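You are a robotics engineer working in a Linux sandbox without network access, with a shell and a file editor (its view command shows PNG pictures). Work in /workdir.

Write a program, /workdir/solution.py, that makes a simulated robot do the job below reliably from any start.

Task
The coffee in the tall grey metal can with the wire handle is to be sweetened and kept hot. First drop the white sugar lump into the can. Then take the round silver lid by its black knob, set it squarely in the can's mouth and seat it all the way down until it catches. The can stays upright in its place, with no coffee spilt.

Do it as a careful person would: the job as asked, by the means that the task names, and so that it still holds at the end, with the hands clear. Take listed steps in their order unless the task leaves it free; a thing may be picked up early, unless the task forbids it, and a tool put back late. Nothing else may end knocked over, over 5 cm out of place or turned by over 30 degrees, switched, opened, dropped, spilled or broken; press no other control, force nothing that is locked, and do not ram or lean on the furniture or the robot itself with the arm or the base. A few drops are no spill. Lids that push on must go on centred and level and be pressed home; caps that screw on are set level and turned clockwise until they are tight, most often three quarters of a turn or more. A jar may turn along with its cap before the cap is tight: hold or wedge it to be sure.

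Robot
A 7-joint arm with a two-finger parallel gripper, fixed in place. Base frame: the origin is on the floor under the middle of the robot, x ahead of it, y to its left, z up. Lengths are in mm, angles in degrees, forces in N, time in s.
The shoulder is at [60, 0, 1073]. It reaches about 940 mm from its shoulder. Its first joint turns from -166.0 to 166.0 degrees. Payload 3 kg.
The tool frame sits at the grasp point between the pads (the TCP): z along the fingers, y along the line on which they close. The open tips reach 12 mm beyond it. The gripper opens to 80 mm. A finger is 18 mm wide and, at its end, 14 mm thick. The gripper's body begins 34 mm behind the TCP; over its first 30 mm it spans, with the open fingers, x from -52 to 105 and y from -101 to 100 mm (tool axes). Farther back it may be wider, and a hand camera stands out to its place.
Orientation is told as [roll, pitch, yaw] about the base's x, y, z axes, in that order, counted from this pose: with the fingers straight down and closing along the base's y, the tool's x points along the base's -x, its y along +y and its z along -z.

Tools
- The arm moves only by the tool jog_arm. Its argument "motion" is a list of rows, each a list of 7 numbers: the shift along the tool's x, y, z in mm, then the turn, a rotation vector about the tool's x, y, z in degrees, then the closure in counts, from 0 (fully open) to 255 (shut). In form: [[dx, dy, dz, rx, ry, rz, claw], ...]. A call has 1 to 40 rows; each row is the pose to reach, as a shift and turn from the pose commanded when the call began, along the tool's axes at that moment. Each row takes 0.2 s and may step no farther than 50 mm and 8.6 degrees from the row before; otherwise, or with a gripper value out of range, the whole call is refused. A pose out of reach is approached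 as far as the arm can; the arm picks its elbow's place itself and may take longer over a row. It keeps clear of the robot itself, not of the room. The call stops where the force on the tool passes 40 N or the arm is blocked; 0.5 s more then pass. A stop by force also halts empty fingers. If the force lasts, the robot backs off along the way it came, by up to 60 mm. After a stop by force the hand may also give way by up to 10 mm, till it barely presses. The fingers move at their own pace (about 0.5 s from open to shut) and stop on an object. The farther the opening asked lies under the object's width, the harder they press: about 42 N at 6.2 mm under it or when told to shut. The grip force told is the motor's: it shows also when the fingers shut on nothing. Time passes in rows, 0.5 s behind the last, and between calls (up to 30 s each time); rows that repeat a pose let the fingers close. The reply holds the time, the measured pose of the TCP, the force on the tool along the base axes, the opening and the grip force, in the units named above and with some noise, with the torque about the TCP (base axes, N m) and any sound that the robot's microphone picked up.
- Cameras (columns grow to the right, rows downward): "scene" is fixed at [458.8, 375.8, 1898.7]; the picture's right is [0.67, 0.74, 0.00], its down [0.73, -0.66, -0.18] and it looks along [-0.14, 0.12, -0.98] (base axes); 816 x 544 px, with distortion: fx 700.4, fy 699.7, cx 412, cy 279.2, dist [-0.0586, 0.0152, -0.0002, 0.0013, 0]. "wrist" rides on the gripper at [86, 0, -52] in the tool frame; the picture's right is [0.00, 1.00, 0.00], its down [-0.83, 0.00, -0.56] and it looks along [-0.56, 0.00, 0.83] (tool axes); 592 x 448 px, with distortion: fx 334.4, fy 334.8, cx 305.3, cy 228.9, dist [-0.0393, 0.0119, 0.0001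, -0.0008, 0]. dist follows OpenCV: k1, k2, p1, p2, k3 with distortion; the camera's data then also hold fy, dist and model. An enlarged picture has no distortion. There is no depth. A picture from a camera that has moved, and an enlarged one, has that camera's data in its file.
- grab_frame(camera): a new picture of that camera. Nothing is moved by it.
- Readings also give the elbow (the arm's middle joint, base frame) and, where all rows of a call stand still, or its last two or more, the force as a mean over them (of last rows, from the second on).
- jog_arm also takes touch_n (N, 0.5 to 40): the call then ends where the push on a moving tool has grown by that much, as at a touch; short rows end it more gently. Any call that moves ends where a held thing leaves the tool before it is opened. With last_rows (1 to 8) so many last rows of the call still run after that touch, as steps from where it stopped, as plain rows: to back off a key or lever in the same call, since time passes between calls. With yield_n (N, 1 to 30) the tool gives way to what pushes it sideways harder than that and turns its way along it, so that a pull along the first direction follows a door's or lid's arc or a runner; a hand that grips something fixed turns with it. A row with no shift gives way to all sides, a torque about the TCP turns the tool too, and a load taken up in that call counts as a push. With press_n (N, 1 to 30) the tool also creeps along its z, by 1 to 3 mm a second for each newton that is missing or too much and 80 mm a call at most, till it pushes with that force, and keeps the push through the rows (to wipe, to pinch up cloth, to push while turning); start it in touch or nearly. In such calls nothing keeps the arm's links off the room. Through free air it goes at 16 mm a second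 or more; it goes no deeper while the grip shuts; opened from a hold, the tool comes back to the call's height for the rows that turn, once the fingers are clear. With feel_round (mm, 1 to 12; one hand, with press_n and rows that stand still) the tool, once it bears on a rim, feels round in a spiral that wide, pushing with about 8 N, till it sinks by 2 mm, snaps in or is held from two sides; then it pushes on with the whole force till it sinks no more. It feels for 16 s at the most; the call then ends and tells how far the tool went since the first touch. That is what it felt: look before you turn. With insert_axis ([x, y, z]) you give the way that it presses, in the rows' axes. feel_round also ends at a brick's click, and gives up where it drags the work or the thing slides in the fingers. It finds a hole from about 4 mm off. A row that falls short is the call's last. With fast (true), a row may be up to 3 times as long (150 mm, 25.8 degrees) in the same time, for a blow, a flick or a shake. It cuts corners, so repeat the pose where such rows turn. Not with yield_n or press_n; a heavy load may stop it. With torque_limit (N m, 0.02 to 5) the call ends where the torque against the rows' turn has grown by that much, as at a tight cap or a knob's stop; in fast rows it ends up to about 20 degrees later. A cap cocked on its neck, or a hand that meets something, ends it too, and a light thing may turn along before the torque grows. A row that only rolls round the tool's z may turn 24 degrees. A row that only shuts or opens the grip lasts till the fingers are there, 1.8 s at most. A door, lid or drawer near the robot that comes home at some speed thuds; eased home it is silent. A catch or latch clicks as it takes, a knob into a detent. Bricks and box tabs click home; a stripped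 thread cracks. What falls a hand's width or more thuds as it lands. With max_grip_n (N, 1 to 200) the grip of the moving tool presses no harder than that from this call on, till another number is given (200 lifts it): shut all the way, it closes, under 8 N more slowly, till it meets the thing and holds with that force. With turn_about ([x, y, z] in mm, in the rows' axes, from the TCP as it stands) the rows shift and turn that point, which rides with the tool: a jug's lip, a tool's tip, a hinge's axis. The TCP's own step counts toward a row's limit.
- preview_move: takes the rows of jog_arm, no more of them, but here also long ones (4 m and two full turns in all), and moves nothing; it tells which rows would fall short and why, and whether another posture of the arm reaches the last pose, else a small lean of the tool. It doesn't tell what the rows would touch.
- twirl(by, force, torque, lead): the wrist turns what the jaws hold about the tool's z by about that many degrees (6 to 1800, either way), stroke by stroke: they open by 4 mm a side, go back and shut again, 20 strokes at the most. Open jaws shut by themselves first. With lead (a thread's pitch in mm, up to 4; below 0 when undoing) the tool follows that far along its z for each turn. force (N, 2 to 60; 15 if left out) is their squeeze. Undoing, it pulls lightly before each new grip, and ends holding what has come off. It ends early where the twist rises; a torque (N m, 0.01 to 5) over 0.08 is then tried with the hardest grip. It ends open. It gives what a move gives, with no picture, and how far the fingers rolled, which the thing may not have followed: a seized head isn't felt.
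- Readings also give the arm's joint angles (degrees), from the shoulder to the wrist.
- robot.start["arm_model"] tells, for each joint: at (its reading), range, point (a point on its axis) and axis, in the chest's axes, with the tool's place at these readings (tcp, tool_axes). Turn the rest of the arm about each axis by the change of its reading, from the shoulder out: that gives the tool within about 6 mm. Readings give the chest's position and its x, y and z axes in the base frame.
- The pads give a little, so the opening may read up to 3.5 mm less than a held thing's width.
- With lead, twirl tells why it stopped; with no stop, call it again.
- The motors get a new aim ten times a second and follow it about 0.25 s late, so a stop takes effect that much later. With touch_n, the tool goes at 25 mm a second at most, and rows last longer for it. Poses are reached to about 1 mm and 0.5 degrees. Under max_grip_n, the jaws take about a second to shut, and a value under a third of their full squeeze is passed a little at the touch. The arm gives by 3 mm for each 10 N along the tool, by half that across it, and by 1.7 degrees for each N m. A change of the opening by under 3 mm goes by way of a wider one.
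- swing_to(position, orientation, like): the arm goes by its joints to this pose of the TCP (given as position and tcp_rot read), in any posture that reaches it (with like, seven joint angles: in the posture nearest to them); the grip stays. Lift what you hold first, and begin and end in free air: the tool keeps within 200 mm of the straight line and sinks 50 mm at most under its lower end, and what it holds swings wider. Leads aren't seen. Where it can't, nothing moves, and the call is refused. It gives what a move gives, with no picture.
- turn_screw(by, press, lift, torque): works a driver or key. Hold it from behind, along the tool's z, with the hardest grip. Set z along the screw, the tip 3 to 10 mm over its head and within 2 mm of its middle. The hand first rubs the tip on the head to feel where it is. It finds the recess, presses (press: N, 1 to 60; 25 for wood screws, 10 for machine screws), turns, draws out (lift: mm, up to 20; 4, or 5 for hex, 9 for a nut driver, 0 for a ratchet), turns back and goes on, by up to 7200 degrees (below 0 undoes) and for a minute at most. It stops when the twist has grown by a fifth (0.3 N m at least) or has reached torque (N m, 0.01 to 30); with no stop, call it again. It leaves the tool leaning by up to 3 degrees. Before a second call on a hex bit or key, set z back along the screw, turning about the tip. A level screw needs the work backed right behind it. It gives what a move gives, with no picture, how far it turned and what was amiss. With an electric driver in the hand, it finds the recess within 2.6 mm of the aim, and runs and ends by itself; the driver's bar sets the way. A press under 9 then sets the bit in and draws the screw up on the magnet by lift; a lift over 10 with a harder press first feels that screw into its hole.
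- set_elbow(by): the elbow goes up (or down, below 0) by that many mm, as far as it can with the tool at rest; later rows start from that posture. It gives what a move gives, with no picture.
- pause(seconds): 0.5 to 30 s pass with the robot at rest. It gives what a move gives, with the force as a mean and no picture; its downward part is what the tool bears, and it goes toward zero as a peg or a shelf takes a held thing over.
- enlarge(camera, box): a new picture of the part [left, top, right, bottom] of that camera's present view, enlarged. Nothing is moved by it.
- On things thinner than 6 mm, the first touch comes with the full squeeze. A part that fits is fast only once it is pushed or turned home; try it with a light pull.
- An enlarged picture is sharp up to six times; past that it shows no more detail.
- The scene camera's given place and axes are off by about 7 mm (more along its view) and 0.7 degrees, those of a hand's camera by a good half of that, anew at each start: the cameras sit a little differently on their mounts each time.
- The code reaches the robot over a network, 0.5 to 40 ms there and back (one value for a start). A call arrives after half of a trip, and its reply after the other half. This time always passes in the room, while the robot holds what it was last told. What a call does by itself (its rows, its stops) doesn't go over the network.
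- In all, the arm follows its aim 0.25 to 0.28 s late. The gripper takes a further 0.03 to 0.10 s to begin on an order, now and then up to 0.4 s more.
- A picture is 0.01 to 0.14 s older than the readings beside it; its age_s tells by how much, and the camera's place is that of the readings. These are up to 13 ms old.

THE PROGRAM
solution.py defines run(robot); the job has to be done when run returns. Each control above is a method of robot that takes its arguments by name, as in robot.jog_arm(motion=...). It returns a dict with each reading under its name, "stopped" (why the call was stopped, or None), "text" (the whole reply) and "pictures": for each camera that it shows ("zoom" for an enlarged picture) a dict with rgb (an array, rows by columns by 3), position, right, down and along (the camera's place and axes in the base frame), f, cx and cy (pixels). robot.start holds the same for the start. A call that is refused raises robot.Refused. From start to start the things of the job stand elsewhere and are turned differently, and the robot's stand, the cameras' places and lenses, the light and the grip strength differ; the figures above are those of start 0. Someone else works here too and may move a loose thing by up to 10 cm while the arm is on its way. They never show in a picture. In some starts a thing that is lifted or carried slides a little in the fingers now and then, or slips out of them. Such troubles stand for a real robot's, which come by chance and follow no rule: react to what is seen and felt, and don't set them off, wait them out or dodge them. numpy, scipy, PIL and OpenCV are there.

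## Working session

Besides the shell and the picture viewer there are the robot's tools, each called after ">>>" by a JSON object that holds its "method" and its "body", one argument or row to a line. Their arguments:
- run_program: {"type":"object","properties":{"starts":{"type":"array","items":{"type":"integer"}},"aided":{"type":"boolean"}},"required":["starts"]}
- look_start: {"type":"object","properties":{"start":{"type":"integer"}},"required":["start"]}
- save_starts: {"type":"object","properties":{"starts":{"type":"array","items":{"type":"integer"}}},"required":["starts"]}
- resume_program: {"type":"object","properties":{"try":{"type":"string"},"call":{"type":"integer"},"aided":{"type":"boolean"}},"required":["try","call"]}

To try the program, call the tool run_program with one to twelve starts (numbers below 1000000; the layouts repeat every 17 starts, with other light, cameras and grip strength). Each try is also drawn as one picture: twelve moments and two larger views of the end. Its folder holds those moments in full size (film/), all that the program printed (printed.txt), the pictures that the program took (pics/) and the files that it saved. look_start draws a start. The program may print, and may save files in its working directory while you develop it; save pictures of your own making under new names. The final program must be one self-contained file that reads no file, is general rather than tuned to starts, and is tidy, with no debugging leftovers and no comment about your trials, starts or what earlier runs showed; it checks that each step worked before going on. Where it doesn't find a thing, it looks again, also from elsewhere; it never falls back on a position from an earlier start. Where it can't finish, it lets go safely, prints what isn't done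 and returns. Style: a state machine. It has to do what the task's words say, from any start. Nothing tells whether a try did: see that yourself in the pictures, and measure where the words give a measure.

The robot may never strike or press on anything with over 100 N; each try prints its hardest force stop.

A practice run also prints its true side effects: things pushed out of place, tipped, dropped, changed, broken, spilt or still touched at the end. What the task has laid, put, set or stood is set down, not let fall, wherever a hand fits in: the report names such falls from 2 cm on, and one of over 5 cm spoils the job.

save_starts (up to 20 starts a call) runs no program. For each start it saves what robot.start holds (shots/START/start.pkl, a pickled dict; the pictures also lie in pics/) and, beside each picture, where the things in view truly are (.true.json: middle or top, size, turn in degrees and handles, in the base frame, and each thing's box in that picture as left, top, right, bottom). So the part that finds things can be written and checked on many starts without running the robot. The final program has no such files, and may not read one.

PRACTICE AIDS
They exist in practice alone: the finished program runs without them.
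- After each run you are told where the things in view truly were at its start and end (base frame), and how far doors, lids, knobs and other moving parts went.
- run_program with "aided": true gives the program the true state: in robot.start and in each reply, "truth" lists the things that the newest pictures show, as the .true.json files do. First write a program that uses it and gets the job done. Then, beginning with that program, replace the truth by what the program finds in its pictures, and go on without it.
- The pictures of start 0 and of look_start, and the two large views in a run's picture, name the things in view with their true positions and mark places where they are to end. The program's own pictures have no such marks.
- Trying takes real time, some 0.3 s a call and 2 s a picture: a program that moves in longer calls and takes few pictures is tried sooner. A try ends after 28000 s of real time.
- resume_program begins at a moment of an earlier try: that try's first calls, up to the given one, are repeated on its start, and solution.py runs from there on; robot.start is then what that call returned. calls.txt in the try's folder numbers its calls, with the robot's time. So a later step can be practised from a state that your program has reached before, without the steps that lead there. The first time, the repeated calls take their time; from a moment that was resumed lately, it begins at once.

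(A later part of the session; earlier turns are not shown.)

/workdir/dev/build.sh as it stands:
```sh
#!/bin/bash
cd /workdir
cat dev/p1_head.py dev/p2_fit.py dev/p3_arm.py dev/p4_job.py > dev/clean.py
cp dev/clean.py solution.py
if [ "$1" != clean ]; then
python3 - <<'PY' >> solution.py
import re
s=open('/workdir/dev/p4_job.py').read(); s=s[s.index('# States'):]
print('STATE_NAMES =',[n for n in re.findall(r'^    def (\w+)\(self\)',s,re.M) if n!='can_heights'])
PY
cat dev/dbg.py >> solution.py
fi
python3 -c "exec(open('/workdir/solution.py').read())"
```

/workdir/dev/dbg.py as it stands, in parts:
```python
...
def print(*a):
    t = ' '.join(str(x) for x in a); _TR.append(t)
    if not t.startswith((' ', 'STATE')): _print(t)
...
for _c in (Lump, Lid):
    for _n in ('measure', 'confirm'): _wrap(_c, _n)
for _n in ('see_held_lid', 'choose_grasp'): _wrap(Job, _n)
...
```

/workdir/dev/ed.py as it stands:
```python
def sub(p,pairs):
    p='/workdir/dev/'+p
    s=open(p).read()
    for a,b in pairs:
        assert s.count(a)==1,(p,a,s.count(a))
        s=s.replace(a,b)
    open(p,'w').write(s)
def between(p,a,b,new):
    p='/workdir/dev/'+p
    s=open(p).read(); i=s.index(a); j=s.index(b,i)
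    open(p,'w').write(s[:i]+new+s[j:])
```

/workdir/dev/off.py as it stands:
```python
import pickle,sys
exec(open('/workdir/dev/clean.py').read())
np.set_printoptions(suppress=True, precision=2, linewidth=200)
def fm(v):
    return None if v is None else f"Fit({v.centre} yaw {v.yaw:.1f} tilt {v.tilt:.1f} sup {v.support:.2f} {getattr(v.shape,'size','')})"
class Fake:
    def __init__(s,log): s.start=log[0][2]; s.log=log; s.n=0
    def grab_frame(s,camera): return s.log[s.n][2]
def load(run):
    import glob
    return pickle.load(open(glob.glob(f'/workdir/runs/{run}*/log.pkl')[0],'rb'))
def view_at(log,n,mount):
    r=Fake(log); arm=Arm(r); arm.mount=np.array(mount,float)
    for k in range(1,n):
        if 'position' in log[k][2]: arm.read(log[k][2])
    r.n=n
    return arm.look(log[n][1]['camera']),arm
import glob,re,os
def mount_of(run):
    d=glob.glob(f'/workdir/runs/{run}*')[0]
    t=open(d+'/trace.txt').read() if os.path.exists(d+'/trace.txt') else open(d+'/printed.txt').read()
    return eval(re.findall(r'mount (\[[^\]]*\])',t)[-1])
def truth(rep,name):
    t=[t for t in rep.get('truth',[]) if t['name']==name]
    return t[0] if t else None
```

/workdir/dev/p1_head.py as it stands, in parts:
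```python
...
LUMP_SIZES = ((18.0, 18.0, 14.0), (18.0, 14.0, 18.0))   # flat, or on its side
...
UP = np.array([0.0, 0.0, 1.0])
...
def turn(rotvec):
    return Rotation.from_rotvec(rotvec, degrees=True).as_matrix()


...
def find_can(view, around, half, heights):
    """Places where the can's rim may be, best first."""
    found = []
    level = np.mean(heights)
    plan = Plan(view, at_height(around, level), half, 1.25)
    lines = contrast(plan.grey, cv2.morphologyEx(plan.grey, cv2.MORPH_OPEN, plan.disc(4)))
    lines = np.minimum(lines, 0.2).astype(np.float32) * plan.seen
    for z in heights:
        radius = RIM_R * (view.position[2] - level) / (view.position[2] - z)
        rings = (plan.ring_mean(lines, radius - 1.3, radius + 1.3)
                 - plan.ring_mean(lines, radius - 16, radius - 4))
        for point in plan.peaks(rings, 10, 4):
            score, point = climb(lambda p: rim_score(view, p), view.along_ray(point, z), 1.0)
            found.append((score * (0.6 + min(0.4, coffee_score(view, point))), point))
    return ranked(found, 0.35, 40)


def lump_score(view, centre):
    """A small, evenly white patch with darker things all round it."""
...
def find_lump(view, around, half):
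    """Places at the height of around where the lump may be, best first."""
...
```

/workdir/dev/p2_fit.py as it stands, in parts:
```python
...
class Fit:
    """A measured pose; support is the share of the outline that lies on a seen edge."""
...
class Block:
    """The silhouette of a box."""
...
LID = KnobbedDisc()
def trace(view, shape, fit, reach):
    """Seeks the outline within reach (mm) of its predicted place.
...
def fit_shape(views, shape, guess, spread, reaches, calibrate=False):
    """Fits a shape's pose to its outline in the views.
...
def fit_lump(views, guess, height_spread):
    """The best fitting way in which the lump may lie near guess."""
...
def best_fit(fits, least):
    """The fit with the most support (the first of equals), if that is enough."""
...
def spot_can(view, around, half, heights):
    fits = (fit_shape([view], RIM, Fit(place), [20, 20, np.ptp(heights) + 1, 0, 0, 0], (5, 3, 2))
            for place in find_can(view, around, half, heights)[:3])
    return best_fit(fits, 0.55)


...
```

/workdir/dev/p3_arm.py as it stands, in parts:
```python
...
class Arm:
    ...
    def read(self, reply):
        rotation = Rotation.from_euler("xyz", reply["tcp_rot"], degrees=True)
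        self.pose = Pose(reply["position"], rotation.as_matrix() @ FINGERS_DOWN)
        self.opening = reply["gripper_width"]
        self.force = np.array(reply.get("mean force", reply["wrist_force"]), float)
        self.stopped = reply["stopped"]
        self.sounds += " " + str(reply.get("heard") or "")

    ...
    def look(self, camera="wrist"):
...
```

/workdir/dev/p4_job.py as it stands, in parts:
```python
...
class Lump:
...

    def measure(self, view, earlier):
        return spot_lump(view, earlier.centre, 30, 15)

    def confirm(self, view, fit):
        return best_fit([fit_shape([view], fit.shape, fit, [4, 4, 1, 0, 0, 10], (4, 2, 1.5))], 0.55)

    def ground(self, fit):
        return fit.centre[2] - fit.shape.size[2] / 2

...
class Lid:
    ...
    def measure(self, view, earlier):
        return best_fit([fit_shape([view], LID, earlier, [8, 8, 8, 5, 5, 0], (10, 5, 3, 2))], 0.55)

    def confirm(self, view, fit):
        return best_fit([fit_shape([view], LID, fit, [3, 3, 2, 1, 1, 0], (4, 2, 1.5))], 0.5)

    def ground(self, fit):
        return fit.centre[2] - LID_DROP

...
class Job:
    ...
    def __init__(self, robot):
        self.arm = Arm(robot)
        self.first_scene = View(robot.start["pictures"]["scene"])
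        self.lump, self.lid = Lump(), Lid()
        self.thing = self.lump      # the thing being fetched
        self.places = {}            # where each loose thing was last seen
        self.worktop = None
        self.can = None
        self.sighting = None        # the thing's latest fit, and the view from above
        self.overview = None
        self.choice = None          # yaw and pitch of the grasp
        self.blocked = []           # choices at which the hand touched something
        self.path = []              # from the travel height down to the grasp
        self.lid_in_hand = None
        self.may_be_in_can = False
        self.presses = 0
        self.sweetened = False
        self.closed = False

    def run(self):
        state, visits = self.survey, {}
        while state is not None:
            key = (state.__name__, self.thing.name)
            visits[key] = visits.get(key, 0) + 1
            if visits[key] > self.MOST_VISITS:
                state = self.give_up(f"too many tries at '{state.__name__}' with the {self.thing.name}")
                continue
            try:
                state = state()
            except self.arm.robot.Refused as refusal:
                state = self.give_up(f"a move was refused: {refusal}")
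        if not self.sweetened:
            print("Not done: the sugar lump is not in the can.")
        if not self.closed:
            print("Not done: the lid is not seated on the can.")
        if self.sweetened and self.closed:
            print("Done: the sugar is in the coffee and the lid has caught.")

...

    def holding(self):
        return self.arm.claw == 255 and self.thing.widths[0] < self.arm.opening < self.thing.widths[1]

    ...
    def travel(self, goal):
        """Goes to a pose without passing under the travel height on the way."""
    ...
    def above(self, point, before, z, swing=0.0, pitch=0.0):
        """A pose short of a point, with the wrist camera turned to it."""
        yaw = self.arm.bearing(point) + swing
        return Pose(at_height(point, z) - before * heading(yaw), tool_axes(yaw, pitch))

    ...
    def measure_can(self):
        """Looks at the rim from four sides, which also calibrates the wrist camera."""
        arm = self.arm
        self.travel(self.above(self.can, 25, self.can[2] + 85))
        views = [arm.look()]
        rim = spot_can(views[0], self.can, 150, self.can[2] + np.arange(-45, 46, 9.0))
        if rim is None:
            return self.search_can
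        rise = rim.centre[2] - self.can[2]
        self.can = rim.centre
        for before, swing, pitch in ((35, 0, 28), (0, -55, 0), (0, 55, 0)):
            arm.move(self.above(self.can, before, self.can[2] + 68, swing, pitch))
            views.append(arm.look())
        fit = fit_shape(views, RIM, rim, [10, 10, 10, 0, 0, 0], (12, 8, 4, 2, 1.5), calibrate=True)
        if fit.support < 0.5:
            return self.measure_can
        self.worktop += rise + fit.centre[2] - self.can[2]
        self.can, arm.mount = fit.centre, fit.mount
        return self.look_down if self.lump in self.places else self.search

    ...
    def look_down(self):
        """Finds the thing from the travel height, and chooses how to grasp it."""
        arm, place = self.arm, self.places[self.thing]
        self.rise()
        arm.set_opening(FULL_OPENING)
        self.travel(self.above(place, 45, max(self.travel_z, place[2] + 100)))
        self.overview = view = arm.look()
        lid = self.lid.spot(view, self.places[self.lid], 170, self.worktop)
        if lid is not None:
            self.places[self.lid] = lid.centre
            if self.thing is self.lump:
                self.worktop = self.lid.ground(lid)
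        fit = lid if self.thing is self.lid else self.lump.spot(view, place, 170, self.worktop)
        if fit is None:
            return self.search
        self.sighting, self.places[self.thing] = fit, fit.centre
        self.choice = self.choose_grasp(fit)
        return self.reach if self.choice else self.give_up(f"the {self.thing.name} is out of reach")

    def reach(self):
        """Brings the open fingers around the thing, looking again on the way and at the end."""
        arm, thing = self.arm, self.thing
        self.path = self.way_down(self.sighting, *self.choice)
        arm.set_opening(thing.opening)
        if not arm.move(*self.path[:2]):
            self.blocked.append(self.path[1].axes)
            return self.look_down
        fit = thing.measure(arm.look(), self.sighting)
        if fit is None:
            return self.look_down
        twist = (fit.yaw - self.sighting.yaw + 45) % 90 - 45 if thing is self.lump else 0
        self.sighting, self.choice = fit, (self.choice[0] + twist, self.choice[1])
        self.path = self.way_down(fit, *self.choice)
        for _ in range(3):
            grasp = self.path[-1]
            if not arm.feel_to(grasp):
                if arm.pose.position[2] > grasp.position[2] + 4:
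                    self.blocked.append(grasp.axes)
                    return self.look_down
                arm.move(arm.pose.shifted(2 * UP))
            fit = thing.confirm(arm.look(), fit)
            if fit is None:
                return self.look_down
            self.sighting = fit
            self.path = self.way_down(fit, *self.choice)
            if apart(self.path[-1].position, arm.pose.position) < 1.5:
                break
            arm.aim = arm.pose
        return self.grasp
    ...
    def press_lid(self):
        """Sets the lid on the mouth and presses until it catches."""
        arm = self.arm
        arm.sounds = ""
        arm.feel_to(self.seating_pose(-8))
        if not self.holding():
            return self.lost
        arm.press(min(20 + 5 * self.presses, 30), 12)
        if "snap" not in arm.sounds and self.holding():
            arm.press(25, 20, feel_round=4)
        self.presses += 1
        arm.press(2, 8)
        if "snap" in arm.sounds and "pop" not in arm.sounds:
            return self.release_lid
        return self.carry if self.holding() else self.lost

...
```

View /workdir/pics/t.png

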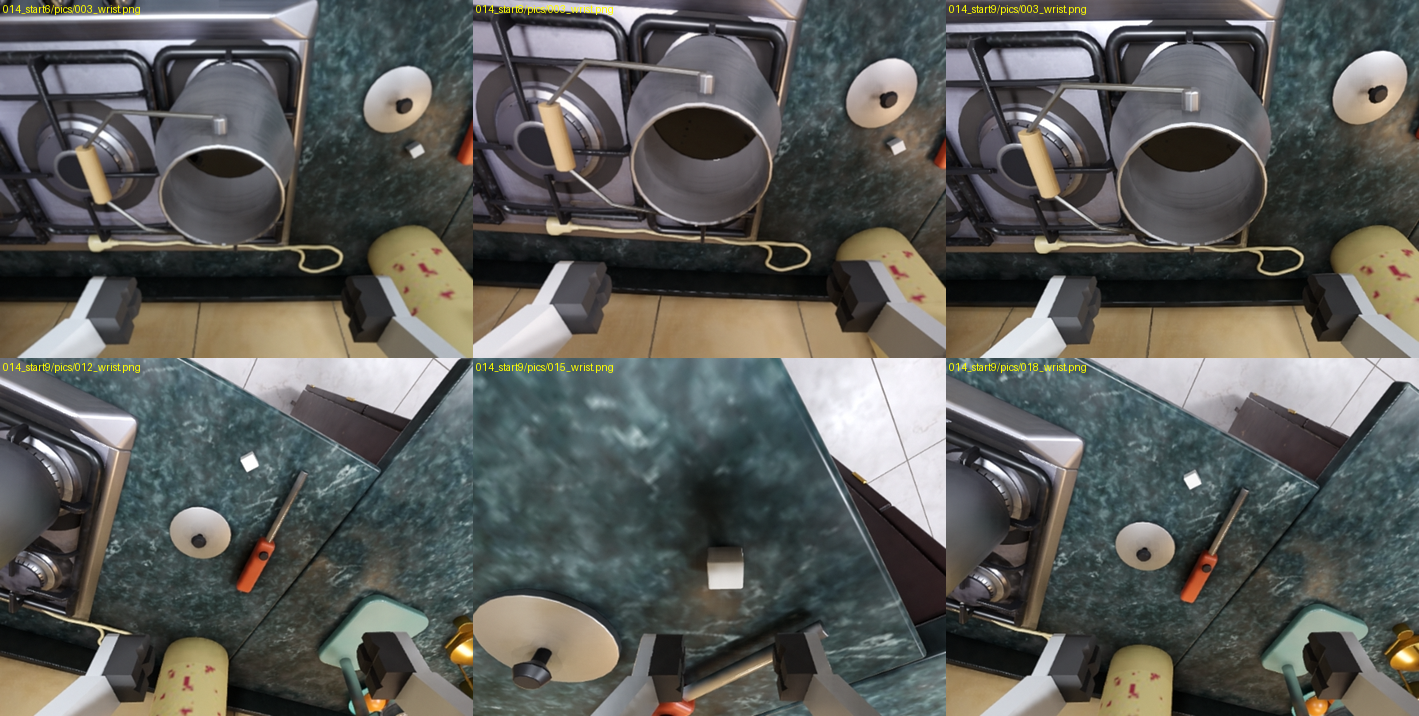

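```bash
cd /workdir; cat > dev/t4.py <<'E'
exec(open('/workdir/dev/off.py').read())
_r=ranked
def ranked(found,least,sp):
    print('   ',[(round(float(s),2),p.round(0).tolist()) for s,p in sorted(found,key=lambda t:-t[0])[:3]]); return _r(found,0.05,sp)
for s in (1,4,5,6,7,8,9,10):
    log=load(f'014_start{s}/'.rstrip('/')+'' if s!=1 else '014_start1/'[:-1]) if s!=1 else pickle.load(open('runs/014_start1/log.pkl','rb'))
    v,arm=view_at(log,2,np.zeros(6)); c=np.array(truth(log[2][2],'milk can')['centre'])+[0,0,85]
    print(s,c,fm(spot_can(v,c+[8,8,0],150,c[2]+4+np.arange(-45,46,9.))))
log=load('014_start9'); v,arm=view_at(log,12,mount_of('014_start9'))
for p in find_lump(v,np.array([542.4,245.1,858.7]),30): print(p,fm(fit_lump([v],p,15)))
E
sed -i "s#glob.glob(f'/workdir/runs/{run}\*/log.pkl')\[0\]#sorted(glob.glob(f'/workdir/runs/{run}*/log.pkl'))[0]#; s#d=glob.glob(f'/workdir/runs/{run}\*')\[0\]#d=sorted(glob.glob(f'/workdir/runs/{run}*'))[0]#" dev/off.py; python3 dev/t4.py
```

```text
    [(0.54, [454.0, 513.0, 1077.0]), (0.22, [456.0, 516.0, 1068.0]), (0.19, [507.0, 423.0, 1077.0])]
1 [ 453.  512. 1082.] Fit([ 455.23  515.21 1073.43] yaw 0.0 tilt 0.0 sup 0.99 )
    [(0.54, [525.0, 444.0, 1077.0]), (0.21, [571.0, 356.0, 1068.0]), (0.19, [528.0, 446.0, 1068.0])]
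4 [ 523.  441. 1082.] Fit([ 525.55  443.5  1077.17] yaw 0.0 tilt 0.0 sup 0.86 )
    [(0.37, [528.0, 524.0, 1068.0]), (0.22, [525.0, 517.0, 1077.0]), (0.16, [530.0, 526.0, 1059.0])]
5 [ 523.  512. 1082.] Fit([ 525.49  520.96 1071.73] yaw 0.0 tilt 0.0 sup 0.89 )
    [(0.36, [560.0, 476.0, 1086.0]), (0.2, [564.0, 480.0, 1077.0]), (0.19, [558.0, 476.0, 1095.0])]
6 [ 559.  477. 1082.] Fit([ 562.58  477.78 1082.23] yaw 0.0 tilt 0.0 sup 0.79 )
    [(0.63, [491.0, 484.0, 1077.0]), (0.23, [485.0, 481.0, 1086.0]), (0.19, [479.0, 451.0, 1122.0])]
7 [ 488.  477. 1082.] Fit([ 489.55  482.09 1079.64] yaw 0.0 tilt 0.0 sup 0.95 )
    [(0.58, [481.0, 471.0, 1086.0]), (0.18, [473.0, 448.0, 1122.0]), (0.18, [476.0, 471.0, 1095.0])]
8 [ 488.  477. 1082.] Fit([ 482.15  471.66 1084.12] yaw 0.0 tilt 0.0 sup 0.99 )
    [(0.43, [684.0, -4.0, 1086.0]), (0.17, [664.0, -93.0, 1077.0]), (0.15, [678.0, -8.0, 1095.0])]
9 [ 682.   -8. 1082.] Fit([ 685.78   -3.32 1082.97] yaw 0.0 tilt 0.0 sup 0.88 )
    [(0.58, [484.0, 407.0, 1077.0]), (0.19, [483.0, 403.0, 1086.0]), (0.16, [481.0, 398.0, 1095.0])]
10 [ 488.  406. 1082.] Fit([ 484.28  406.92 1077.53] yaw 0.0 tilt 0.0 sup 0.91 )
    [(0.45, [548.0, 256.0, 859.0]), (-0.01, [578.0, 216.0, 859.0])]
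[548.4 255.6 858.7] Fit([537.38 238.75 885.64] yaw 60.5 tilt 0.0 sup 0.64 [18. 14. 18.])
```

```bash
cd /workdir; python3 - <<'E'
import sys; sys.path.insert(0,'/workdir/dev')
from ed import *
sub('p1_head.py',[('return ranked(found, 0.35, 40)','return ranked(found, 0.28, 40)')])
between('p4_job.py','    def measure(self, view, earlier):\n        return spot_lump','    def ground(','''    def refit(self, view, fit, reach):
        """Its pose, if it is still within reach (mm) of an earlier fit."""
        guesses = (Fit(fit.centre + rise * reach * UP, fit.axes) for rise in (0, -1, 1))
        fit = best_fit((fit_shape([view], fit.shape, guess, [5, 5, reach, 0, 0, 10], (reach, 3, 2, 1.5))
                        for guess in guesses), 0.5)
        return fit if fit and lump_score(view, fit.centre + fit.shape.size[2] / 2 * UP) > 0.05 else None

''')
between('p4_job.py','    def measure(self, view, earlier):\n        return best_fit','    def ground(','''    def refit(self, view, fit, reach):
        """Its pose, if it is still within reach (mm) of an earlier fit."""
        return best_fit([fit_shape([view], LID, fit, [reach] * 3 + [4, 4, 0], (reach, 4, 2, 1.5))], 0.55)

''')
sub('p4_job.py',[
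('thing.measure(arm.look(), self.sighting)','thing.refit(arm.look(), self.sighting, 8)'),
('thing.confirm(arm.look(), fit)','thing.refit(arm.look(), fit, 4)'),
('np.arange(-45, 46, 9.0)','np.arange(-48, 49, 3.0)'),
('self.travel(self.above(self.can, 25, self.can[2] + 85))','self.travel(self.above(self.can, 25, self.can[2] + 85, self.other_side()))'),
('self.travel(self.above(place, 45, max(self.travel_z, place[2] + 100)))','self.travel(self.above(place, 45, max(self.travel_z, place[2] + 100), self.other_side()))'),
('''            if visits[key] > self.MOST_VISITS:''','''            self.repeats = visits[key] - 1
            if visits[key] > self.MOST_VISITS:'''),
('''        self.presses = 0
''','''        self.repeats = 0            # earlier visits to the present state with this thing
'''),
('self.presses, 30), 12)','self.repeats, 30), 12)'),
('        self.presses += 1\n',''),
('''    def holding(self):''','''    def other_side(self):
        """A swing of the hand, so that each new look is from elsewhere."""
        return (0, 30, -30, 55, -55)[self.repeats % 5]

    def holding(self):'''),
])
sub('dbg.py',[("('measure', 'confirm')","('refit',)")])
E
dev/build.sh; cat > dev/t4.py <<'E'
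exec(open('/workdir/dev/off.py').read())
import time
for s in (1,4,5,6,7,8,9,10):
    run=f'014_start{s}'; log=load(run)
    v,arm=view_at(log,2,np.zeros(6)); c=np.array(truth(log[2][2],'milk can')['centre'])+[0,0,85]
    t0=time.time(); print(s,c,fm(spot_can(v,c+[8,8,0],150,c[2]+4.5+np.arange(-48,49,3.))),round(time.time()-t0,2))
    if s in (6,8): continue
    m=mount_of(run)
    for n,(name,k,rep) in enumerate(log):
        if name=='grab_frame':
            v,arm=view_at(log,n,m); t=truth(rep,'sugar lump')
            if 30<arm.opening<38:
                g=Fit(np.array(t['centre'])+[2,-2,2],turn((t['yaw']+3)*UP)); g.shape=Block(LUMP_SIZES[0])
                f=Lump().refit(v,g,8 if arm.pose.position[2]>890 else 4); print('    ',n,t['centre'],fm(f),f and round(lump_score(v,f.centre+7*UP),2))
E
python3 dev/t4.py
```

```text
1 [ 453.  512. 1082.] Fit([ 455.23  515.23 1073.42] yaw 0.0 tilt 0.0 sup 0.97 ) 0.54
     13 [262.0, 503.0, 857.0] Fit([262.81 503.48 856.55] yaw 100.0 tilt 0.0 sup 1.00 [18. 18. 14.]) 0.56
     15 [262.0, 503.0, 857.0] None None
4 [ 523.  441. 1082.] Fit([ 525.56  443.52 1077.15] yaw 0.0 tilt 0.0 sup 0.85 ) 0.56
     13 [458.0, 631.0, 857.0] Fit([458.68 631.67 856.78] yaw 96.1 tilt 0.0 sup 1.00 [18. 18. 14.]) 0.58
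     15 [458.0, 631.0, 857.0] None None
     17 [458.0, 631.0, 857.0] None None
     19 [458.0, 631.0, 857.0] None None
5 [ 523.  512. 1082.] Fit([ 525.49  520.96 1071.73] yaw 0.0 tilt 0.0 sup 0.89 ) 0.57
     13 [314.0, 506.0, 857.0] Fit([313.56 505.91 858.55] yaw -140.1 tilt 0.0 sup 1.00 [18. 18. 14.]) 0.52
     15 [314.0, 506.0, 857.0] None None
6 [ 559.  477. 1082.] Fit([ 562.57  477.78 1082.26] yaw 0.0 tilt 0.0 sup 0.79 ) 0.56
7 [ 488.  477. 1082.] Fit([ 489.56  482.1  1079.63] yaw 0.0 tilt 0.0 sup 0.95 ) 0.55
     13 [187.0, 607.0, 857.0] Fit([186.8  608.16 856.93] yaw -6.9 tilt 0.0 sup 1.00 [18. 18. 14.]) 0.17
     15 [187.0, 607.0, 857.0] None None
8 [ 488.  477. 1082.] Fit([ 482.15  471.65 1084.12] yaw 0.0 tilt 0.0 sup 0.99 ) 0.55
9 [ 682.   -8. 1082.] Fit([ 685.78   -3.32 1082.97] yaw 0.0 tilt 0.0 sup 0.88 ) 0.57
     12 [543.0, 246.0, 857.0] Fit([544.23 247.59 855.92] yaw -36.0 tilt 0.0 sup 1.00 [18. 18. 14.]) 0.39
     17 [543.0, 246.0, 857.0] Fit([544.18 247.18 856.42] yaw -35.1 tilt 0.0 sup 1.00 [18. 18. 14.]) 0.38
     19 [543.0, 246.0, 857.0] None None
     21 [543.0, 246.0, 857.0] None None
10 [ 488.  406. 1082.] Fit([ 484.29  406.94 1077.51] yaw 0.0 tilt 0.0 sup 0.91 ) 0.56
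     13 [419.0, 544.0, 857.0] Fit([420.77 543.3  855.86] yaw 74.6 tilt 0.0 sup 1.00 [18. 18. 14.]) 0.37
     15 [419.0, 544.0, 857.0] None None
```

```bash
cd /workdir; python3 - <<'E'
import sys; sys.path.insert(0,'/workdir/dev')
from ed import *
sub('p4_job.py',[('''        fit = best_fit((fit_shape([view], fit.shape, guess, [5, 5, reach, 0, 0, 10], (reach, 3, 2, 1.5))
                        for guess in guesses), 0.5)
        return fit if fit and lump_score(view, fit.centre + fit.shape.size[2] / 2 * UP) > 0.05 else None
''','''        return best_fit((fit_shape([view], fit.shape, guess, [5, 5, reach, 0, 0, 10], (reach, 3, 2, 1.5))
                         for guess in guesses), 0.6)
''')])
E
dev/build.sh; python3 dev/t4.py | grep -c None
```

```text
0
```

>>> {"method": "run_program", "body": {
  "starts": [6,8,11,12,13,14,15,16],
  "aided": true
}}

```text
start 6: the program ran to its end; ended at 75 s after 50 calls; force stops 0; side effects: none; picture: runs/015_start6/film.png
truly, at the start (base frame, mm): sugar lump middle [405.0, 735.0, 857.0], turned 85.0 degrees; milk can middle [559.0, 477.0, 997.0], turned -135.0 degrees
truly, at the end (base frame, mm): milk can middle [559.0, 477.0, 997.0], turned -135.0 degrees; milk can lid middle [559.0, 477.0, 1098.0], turned -151.0 degrees; milk can bail middle [626.0, 410.0, 1048.0], turned to -100.0 degrees (shut -100.0, open 0.0); medium ring knob middle [554.0, 299.0, 876.0], turned to 0.0 degrees (shut 0.0, open 170.0)
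truly, parts that move: milk can bail turns from -100 (shut) to 0 (open) degrees: -100 at the start, -100 to -100 on the way, -100 at the end; medium ring knob turns from 0 (shut) to 170 (open) degrees: 0 at the start, 0 to 0 on the way, 0 at the end; large ring knob turns from 0 (shut) to 170 (open) degrees: 0 at the start, 0 to 0 on the way, 0 at the end; wok ring knob turns from 0 (shut) to 170 (open) degrees: 0 at the start, 0 to 0 on the way, 0 at the end; simmer ring knob turns from 0 (shut) to 170 (open) degrees: 0 at the start, 0 to 0 on the way, 0 at the end; lighter button slides from 0 (shut) to 4 (open) mm: -0 at the start, -0 to -0 on the way, -0 at the end; press ram slides from 0 (shut) to 93 (open) mm: 0 at the start, 0 to 0 on the way, 0 at the end; crockery cupboard right drawer slides from 0 (shut) to 359 (open) mm: 0 at the start, 0 to 0 on the way, 0 at the end
Done: the sugar is in the coffee and the lid has caught.
survey measure_can look_down reach grasp carry drop_lump sweeten_done look_down reach grasp carry align_lid press_lid release_lid withdraw

start 8: the program ran to its end; ended at 72 s after 47 calls; force stops 0; side effects: none; picture: runs/015_start8/film.png
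truly, at the start (base frame, mm): sugar lump middle [331.0, 734.0, 857.0], turned 175.0 degrees; milk can middle [488.0, 477.0, 997.0], turned -135.0 degrees; milk can bail middle [555.0, 410.0, 1048.0], turned to -100.0 degrees (shut -100.0, open 0.0)
truly, at the end (base frame, mm): milk can middle [487.0, 477.0, 997.0], turned -135.0 degrees; milk can lid middle [487.0, 477.0, 1098.0], turned -162.0 degrees; milk can bail middle [554.0, 409.0, 1048.0], turned to -100.0 degrees (shut -100.0, open 0.0); medium ring knob middle [484.0, 299.0, 876.0], turned to 0.0 degrees (shut 0.0, open 170.0)
truly, parts that move: milk can bail turns from -100 (shut) to 0 (open) degrees: -100 at the start, -100 to -100 on the way, -100 at the end; medium ring knob turns from 0 (shut) to 170 (open) degrees: 0 at the start, 0 to 0 on the way, 0 at the end; large ring knob turns from 0 (shut) to 170 (open) degrees: 0 at the start, 0 to 0 on the way, 0 at the end; wok ring knob turns from 0 (shut) to 170 (open) degrees: 0 at the start, 0 to 0 on the way, 0 at the end; simmer ring knob turns from 0 (shut) to 170 (open) degrees: 0 at the start, 0 to 0 on the way, 0 at the end; lighter button slides from 0 (shut) to 4 (open) mm: -0 at the start, -0 to -0 on the way, -0 at the end; crockery cupboard right drawer slides from 0 (shut) to 359 (open) mm: 0 at the start, 0 to 0 on the way, 0 at the end
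Done: the sugar is in the coffee and the lid has caught.
survey measure_can look_down reach grasp carry drop_lump sweeten_done look_down reach grasp carry align_lid press_lid release_lid withdraw

start 11: the program ran to its end; ended at 71 s after 45 calls; force stops 0; side effects: none; picture: runs/015_start11/film.png
truly, at the start (base frame, mm): sugar lump middle [347.0, 480.0, 857.0], turned -151.0 degrees; milk can middle [523.0, 441.0, 997.0], turned -135.0 degrees
truly, at the end (base frame, mm): milk can middle [523.0, 441.0, 997.0], turned -135.0 degrees; milk can lid middle [523.0, 441.0, 1098.0], turned -151.0 degrees; milk can bail middle [590.0, 374.0, 1048.0], turned to -100.0 degrees (shut -100.0, open 0.0); medium ring knob middle [519.0, 264.0, 876.0], turned to 0.0 degrees (shut 0.0, open 170.0)
truly, parts that move: milk can bail turns from -100 (shut) to 0 (open) degrees: -100 at the start, -100 to -100 on the way, -100 at the end; medium ring knob turns from 0 (shut) to 170 (open) degrees: 0 at the start, 0 to 0 on the way, 0 at the end; large ring knob turns from 0 (shut) to 170 (open) degrees: 0 at the start, 0 to 0 on the way, 0 at the end; wok ring knob turns from 0 (shut) to 170 (open) degrees: 0 at the start, 0 to 0 on the way, 0 at the end; simmer ring knob turns from 0 (shut) to 170 (open) degrees: 0 at the start, 0 to 0 on the way, 0 at the end; lighter button slides from 0 (shut) to 4 (open) mm: -0 at the start, -0 to -0 on the way, -0 at the end; flask pump slides from 0 (shut) to 22 (open) mm: -0 at the start, -0 to -0 on the way, -0 at the end; press ram slides from 0 (shut) to 93 (open) mm: 0 at the start, 0 to 0 on the way, 0 at the end
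Done: the sugar is in the coffee and the lid has caught.
survey measure_can look_down reach grasp carry drop_lump sweeten_done look_down reach grasp carry align_lid press_lid release_lid withdraw

start 12: the program ran to its end; ended at 74 s after 49 calls; force stops 0; side effects: none; picture: runs/015_start12/film.png
truly, at the start (base frame, mm): sugar lump middle [155.0, 619.0, 857.0], turned -58.0 degrees; milk can middle [453.0, 441.0, 997.0], turned -135.0 degrees; milk can bail middle [520.0, 374.0, 1048.0], turned to -100.0 degrees (shut -100.0, open 0.0)
truly, at the end (base frame, mm): milk can middle [453.0, 441.0, 997.0], turned -135.0 degrees; milk can lid middle [453.0, 441.0, 1098.0], turned -164.0 degrees; milk can bail middle [520.0, 374.0, 1048.0], turned to -100.0 degrees (shut -100.0, open 0.0); medium ring knob middle [448.0, 264.0, 876.0], turned to 0.0 degrees (shut 0.0, open 170.0)
truly, parts that move: milk can bail turns from -100 (shut) to 0 (open) degrees: -100 at the start, -100 to -100 on the way, -100 at the end; medium ring knob turns from 0 (shut) to 170 (open) degrees: 0 at the start, 0 to 0 on the way, 0 at the end; large ring knob turns from 0 (shut) to 170 (open) degrees: 0 at the start, 0 to 0 on the way, 0 at the end; wok ring knob turns from 0 (shut) to 170 (open) degrees: 0 at the start, 0 to 0 on the way, 0 at the end; simmer ring knob turns from 0 (shut) to 170 (open) degrees: 0 at the start, 0 to 0 on the way, 0 at the end; lighter button slides from 0 (shut) to 4 (open) mm: -0 at the start, -0 to -0 on the way, -0 at the end; crockery cupboard right drawer slides from 0 (shut) to 359 (open) mm: 0 at the start, 0 to 0 on the way, 0 at the end
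Done: the sugar is in the coffee and the lid has caught.
survey measure_can look_down reach grasp carry drop_lump sweeten_done look_down reach grasp carry align_lid press_lid release_lid withdraw

start 13: the program ran to its end; ended at 73 s after 50 calls; force stops 0; side effects: none; picture: runs/015_start13/film.png
truly, at the start (base frame, mm): sugar lump middle [217.0, 730.0, 857.0], turned 19.0 degrees; milk can middle [453.0, 512.0, 997.0], turned -135.0 degrees; milk can bail middle [520.0, 445.0, 1048.0], turned to -100.0 degrees (shut -100.0, open 0.0)
truly, at the end (base frame, mm): milk can middle [453.0, 512.0, 997.0], turned -135.0 degrees; milk can lid middle [453.0, 512.0, 1098.0], turned -158.0 degrees; milk can bail middle [519.0, 445.0, 1048.0], turned to -100.0 degrees (shut -100.0, open 0.0); medium ring knob middle [448.0, 335.0, 876.0], turned to 0.0 degrees (shut 0.0, open 170.0)
truly, parts that move: milk can bail turns from -100 (shut) to 0 (open) degrees: -100 at the start, -100 to -100 on the way, -100 at the end; medium ring knob turns from 0 (shut) to 170 (open) degrees: 0 at the start, 0 to 0 on the way, 0 at the end; large ring knob turns from 0 (shut) to 170 (open) degrees: 0 at the start, 0 to 0 on the way, 0 at the end; wok ring knob turns from 0 (shut) to 170 (open) degrees: 0 at the start, 0 to 0 on the way, 0 at the end; simmer ring knob turns from 0 (shut) to 170 (open) degrees: 0 at the start, 0 to 0 on the way, 0 at the end; lighter button slides from 0 (shut) to 4 (open) mm: -0 at the start, -0 to -0 on the way, -0 at the end; crockery cupboard right drawer slides from 0 (shut) to 359 (open) mm: 0 at the start, 0 to 0 on the way, 0 at the end
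Done: the sugar is in the coffee and the lid has caught.
survey measure_can look_down reach grasp carry drop_lump sweeten_done look_down reach grasp carry align_lid press_lid release_lid withdraw

start 14: the program ran to its end; ended at 76 s after 51 calls; force stops 0; side effects: none; picture: runs/015_start14/film.png
truly, at the start (base frame, mm): sugar lump middle [288.0, 616.0, 857.0], turned 81.0 degrees; milk can middle [559.0, 477.0, 997.0], turned -135.0 degrees; milk can bail middle [626.0, 410.0, 1048.0], turned to -100.0 degrees (shut -100.0, open 0.0); medium ring knob middle [554.0, 299.0, 876.0], turned to 0.0 degrees (shut 0.0, open 170.0); large ring knob middle [605.0, 249.0, 876.0], turned to 0.0 degrees (shut 0.0, open 170.0)
truly, at the end (base frame, mm): milk can middle [559.0, 477.0, 997.0], turned -135.0 degrees; milk can lid middle [559.0, 477.0, 1098.0], turned -151.0 degrees; milk can bail middle [626.0, 410.0, 1048.0], turned to -100.0 degrees (shut -100.0, open 0.0); medium ring knob middle [554.0, 299.0, 876.0], turned to 0.0 degrees (shut 0.0, open 170.0)
truly, parts that move: milk can bail turns from -100 (shut) to 0 (open) degrees: -100 at the start, -100 to -100 on the way, -100 at the end; medium ring knob turns from 0 (shut) to 170 (open) degrees: 0 at the start, 0 to 0 on the way, 0 at the end; large ring knob turns from 0 (shut) to 170 (open) degrees: 0 at the start, 0 to 0 on the way, 0 at the end; wok ring knob turns from 0 (shut) to 170 (open) degrees: 0 at the start, 0 to 0 on the way, 0 at the end; simmer ring knob turns from 0 (shut) to 170 (open) degrees: 0 at the start, 0 to 0 on the way, 0 at the end; lighter button slides from 0 (shut) to 4 (open) mm: -0 at the start, -0 to -0 on the way, -0 at the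 end; crockery cupboard right drawer slides from 0 (shut) to 359 (open) mm: 0 at the start, 0 to 0 on the way, 0 at the end
Done: the sugar is in the coffee and the lid has caught.
survey measure_can look_down reach grasp carry drop_lump sweeten_done look_down reach grasp carry align_lid press_lid release_lid withdraw

start 15: the program ran to its end; ended at 69 s after 45 calls; force stops 0; side effects: none; picture: runs/015_start15/film.png
truly, at the start (base frame, mm): sugar lump middle [240.0, 549.0, 857.0], turned -26.0 degrees; milk can middle [453.0, 512.0, 997.0], turned -135.0 degrees
truly, at the end (base frame, mm): milk can middle [452.0, 511.0, 997.0], turned -135.0 degrees; milk can lid middle [452.0, 511.0, 1098.0], turned -155.0 degrees; milk can bail middle [518.0, 444.0, 1048.0], turned to -100.0 degrees (shut -100.0, open 0.0); medium ring knob middle [448.0, 335.0, 876.0], turned to 0.0 degrees (shut 0.0, open 170.0)
truly, parts that move: milk can bail turns from -100 (shut) to 0 (open) degrees: -100 at the start, -100 to -100 on the way, -100 at the end; medium ring knob turns from 0 (shut) to 170 (open) degrees: 0 at the start, 0 to 0 on the way, 0 at the end; large ring knob turns from 0 (shut) to 170 (open) degrees: 0 at the start, 0 to 0 on the way, 0 at the end; wok ring knob turns from 0 (shut) to 170 (open) degrees: 0 at the start, 0 to 0 on the way, 0 at the end; simmer ring knob turns from 0 (shut) to 170 (open) degrees: 0 at the start, 0 to 0 on the way, 0 at the end; lighter button slides from 0 (shut) to 4 (open) mm: -0 at the start, -0 to -0 on the way, -0 at the end
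Done: the sugar is in the coffee and the lid has caught.
survey measure_can look_down reach grasp carry drop_lump sweeten_done look_down reach grasp carry align_lid press_lid release_lid withdraw

start 16: the program ran to its end; ended at 75 s after 47 calls; force stops 0; side effects: none; picture: runs/015_start16/film.png
truly, at the start (base frame, mm): sugar lump middle [349.0, 557.0, 857.0], turned -61.0 degrees; milk can middle [523.0, 512.0, 997.0], turned -135.0 degrees
truly, at the end (base frame, mm): milk can middle [523.0, 512.0, 997.0], turned -135.0 degrees; milk can lid middle [523.0, 512.0, 1098.0], turned -147.0 degrees; milk can bail middle [590.0, 445.0, 1048.0], turned to -100.0 degrees (shut -100.0, open 0.0); medium ring knob middle [519.0, 335.0, 876.0], turned to 0.0 degrees (shut 0.0, open 170.0)
truly, parts that move: milk can bail turns from -100 (shut) to 0 (open) degrees: -100 at the start, -100 to -100 on the way, -100 at the end; medium ring knob turns from 0 (shut) to 170 (open) degrees: 0 at the start, 0 to 0 on the way, 0 at the end; large ring knob turns from 0 (shut) to 170 (open) degrees: 0 at the start, 0 to 0 on the way, 0 at the end; wok ring knob turns from 0 (shut) to 170 (open) degrees: 0 at the start, 0 to 0 on the way, 0 at the end; simmer ring knob turns from 0 (shut) to 170 (open) degrees: 0 at the start, 0 to 0 on the way, 0 at the end; lighter button slides from 0 (shut) to 4 (open) mm: -0 at the start, -0 to -0 on the way, -0 at the end; crockery cupboard right drawer slides from 0 (shut) to 359 (open) mm: 0 at the start, 0 to 0 on the way, 0 at the end
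Done: the sugar is in the coffee and the lid has caught.
survey measure_can look_down reach grasp carry drop_lump sweeten_done look_down reach grasp carry align_lid press_lid release_lid withdraw
```

```bash
cd /workdir; cat > dev/summ.py <<'E'
import sys,glob,pickle,re,numpy as np
for d in sorted(glob.glob(f'/workdir/runs/{sys.argv[1]}*'),key=lambda s:(s.split('_start')[0],int(s.split('_start')[1]))):
    t=open(d+'/trace.txt').read(); log=pickle.load(open(d+'/log.pkl','rb'))
    g=lambda p:re.findall(p,t)
    cal=g(r'sup ([\d.]+) mount')
    ref=g(r'refit -> Fit.*sup ([\d.]+)'); held=g(r'see_held_lid -> Fit.*tilt ([\d.]+) sup ([\d.]+)')
    ch=[(round(float(a)),b) for a,b in g(r'choose_grasp -> \(([-\d.]+), (\d+)')]
    trk=g(r'fit_shape -> Fit\([^)]*sup ([\d.]+)\)')
    F=np.array([r.get('mean force',r['wrist_force']) for n,k,r in log[1:] if 'position' in r])
    heard=[(i,r['heard']) for i,(n,k,r) in enumerate(log) if r.get('heard')]
    stops=[i for i,(n,k,r) in enumerate(log) if r.get('stopped')]
    last=[[x for x in r.get('truth',[]) if x['name']=='sugar lump'] for n,k,r in log]; last=[x[0]['centre'] for x in last if x]
    print(d.split('/')[-1],'cal',*cal,'refit',min(ref or '-'),'held',*[f'{a}/{b}' for a,b in held],'trk',*trk,ch,'Fxy %.1f Fz %.0f'%(np.hypot(F[:,0],F[:,1]).max(),F[:,2].max()),heard,stops,'lump z',last[-1][2] if last else '')
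E
python3 dev/summ.py 015
```

```text
015_start6 cal 0.70 refit 0.74 held 0.6/0.88 0.6/0.81 0.1/0.78 0.1/0.80 trk 0.85 0.96 0.86 [(84, '6'), (60, '0')] Fxy 2.0 Fz 17 [(45, 'snap')] [44] lump z 925.0
015_start8 cal 0.64 refit 0.91 held 0.2/0.82 0.4/0.82 0.3/0.85 trk 0.97 0.89 0.90 [(86, '0'), (75, '0')] Fxy 3.1 Fz 18 [(42, 'snap')] [41] lump z 925.0
015_start11 cal 0.67 refit 0.93 held 0.6/0.78 0.3/0.82 0.3/0.86 trk 0.99 0.95 0.84 [(29, '0'), (60, '0')] Fxy 3.3 Fz 18 [(40, 'snap')] [39] lump z 925.0
015_start12 cal 0.66 refit 0.93 held 0.5/0.84 0.5/0.84 0.5/0.88 trk 0.93 0.93 0.84 [(120, '0'), (75, '0')] Fxy 3.2 Fz 17 [(44, 'snap')] [43] lump z 925.0
015_start13 cal 0.67 refit 0.64 held 1.0/0.86 0.4/0.90 0.4/0.87 trk 0.89 0.98 0.92 [(109, '0'), (75, '0')] Fxy 2.1 Fz 17 [(45, 'snap')] [44] lump z 925.0
015_start14 cal 0.69 refit 0.93 held 0.6/0.81 0.2/0.84 0.3/0.84 trk 0.97 0.98 0.80 [(81, '0'), (60, '0')] Fxy 2.3 Fz 17 [(46, 'snap')] [45] lump z 925.0
015_start15 cal 0.73 refit 0.91 held 0.1/0.89 0.2/0.84 0.5/0.87 trk 0.97 0.85 0.91 [(64, '0'), (75, '0')] Fxy 5.6 Fz 17 [(40, 'snap')] [39] lump z 925.0
015_start16 cal 0.72 refit 0.96 held 0.4/0.89 0.2/0.85 0.4/0.83 trk 0.96 0.95 0.91 [(28, '0'), (60, '0')] Fxy 2.1 Fz 18 [(42, 'snap')] [41] lump z 925.0
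```

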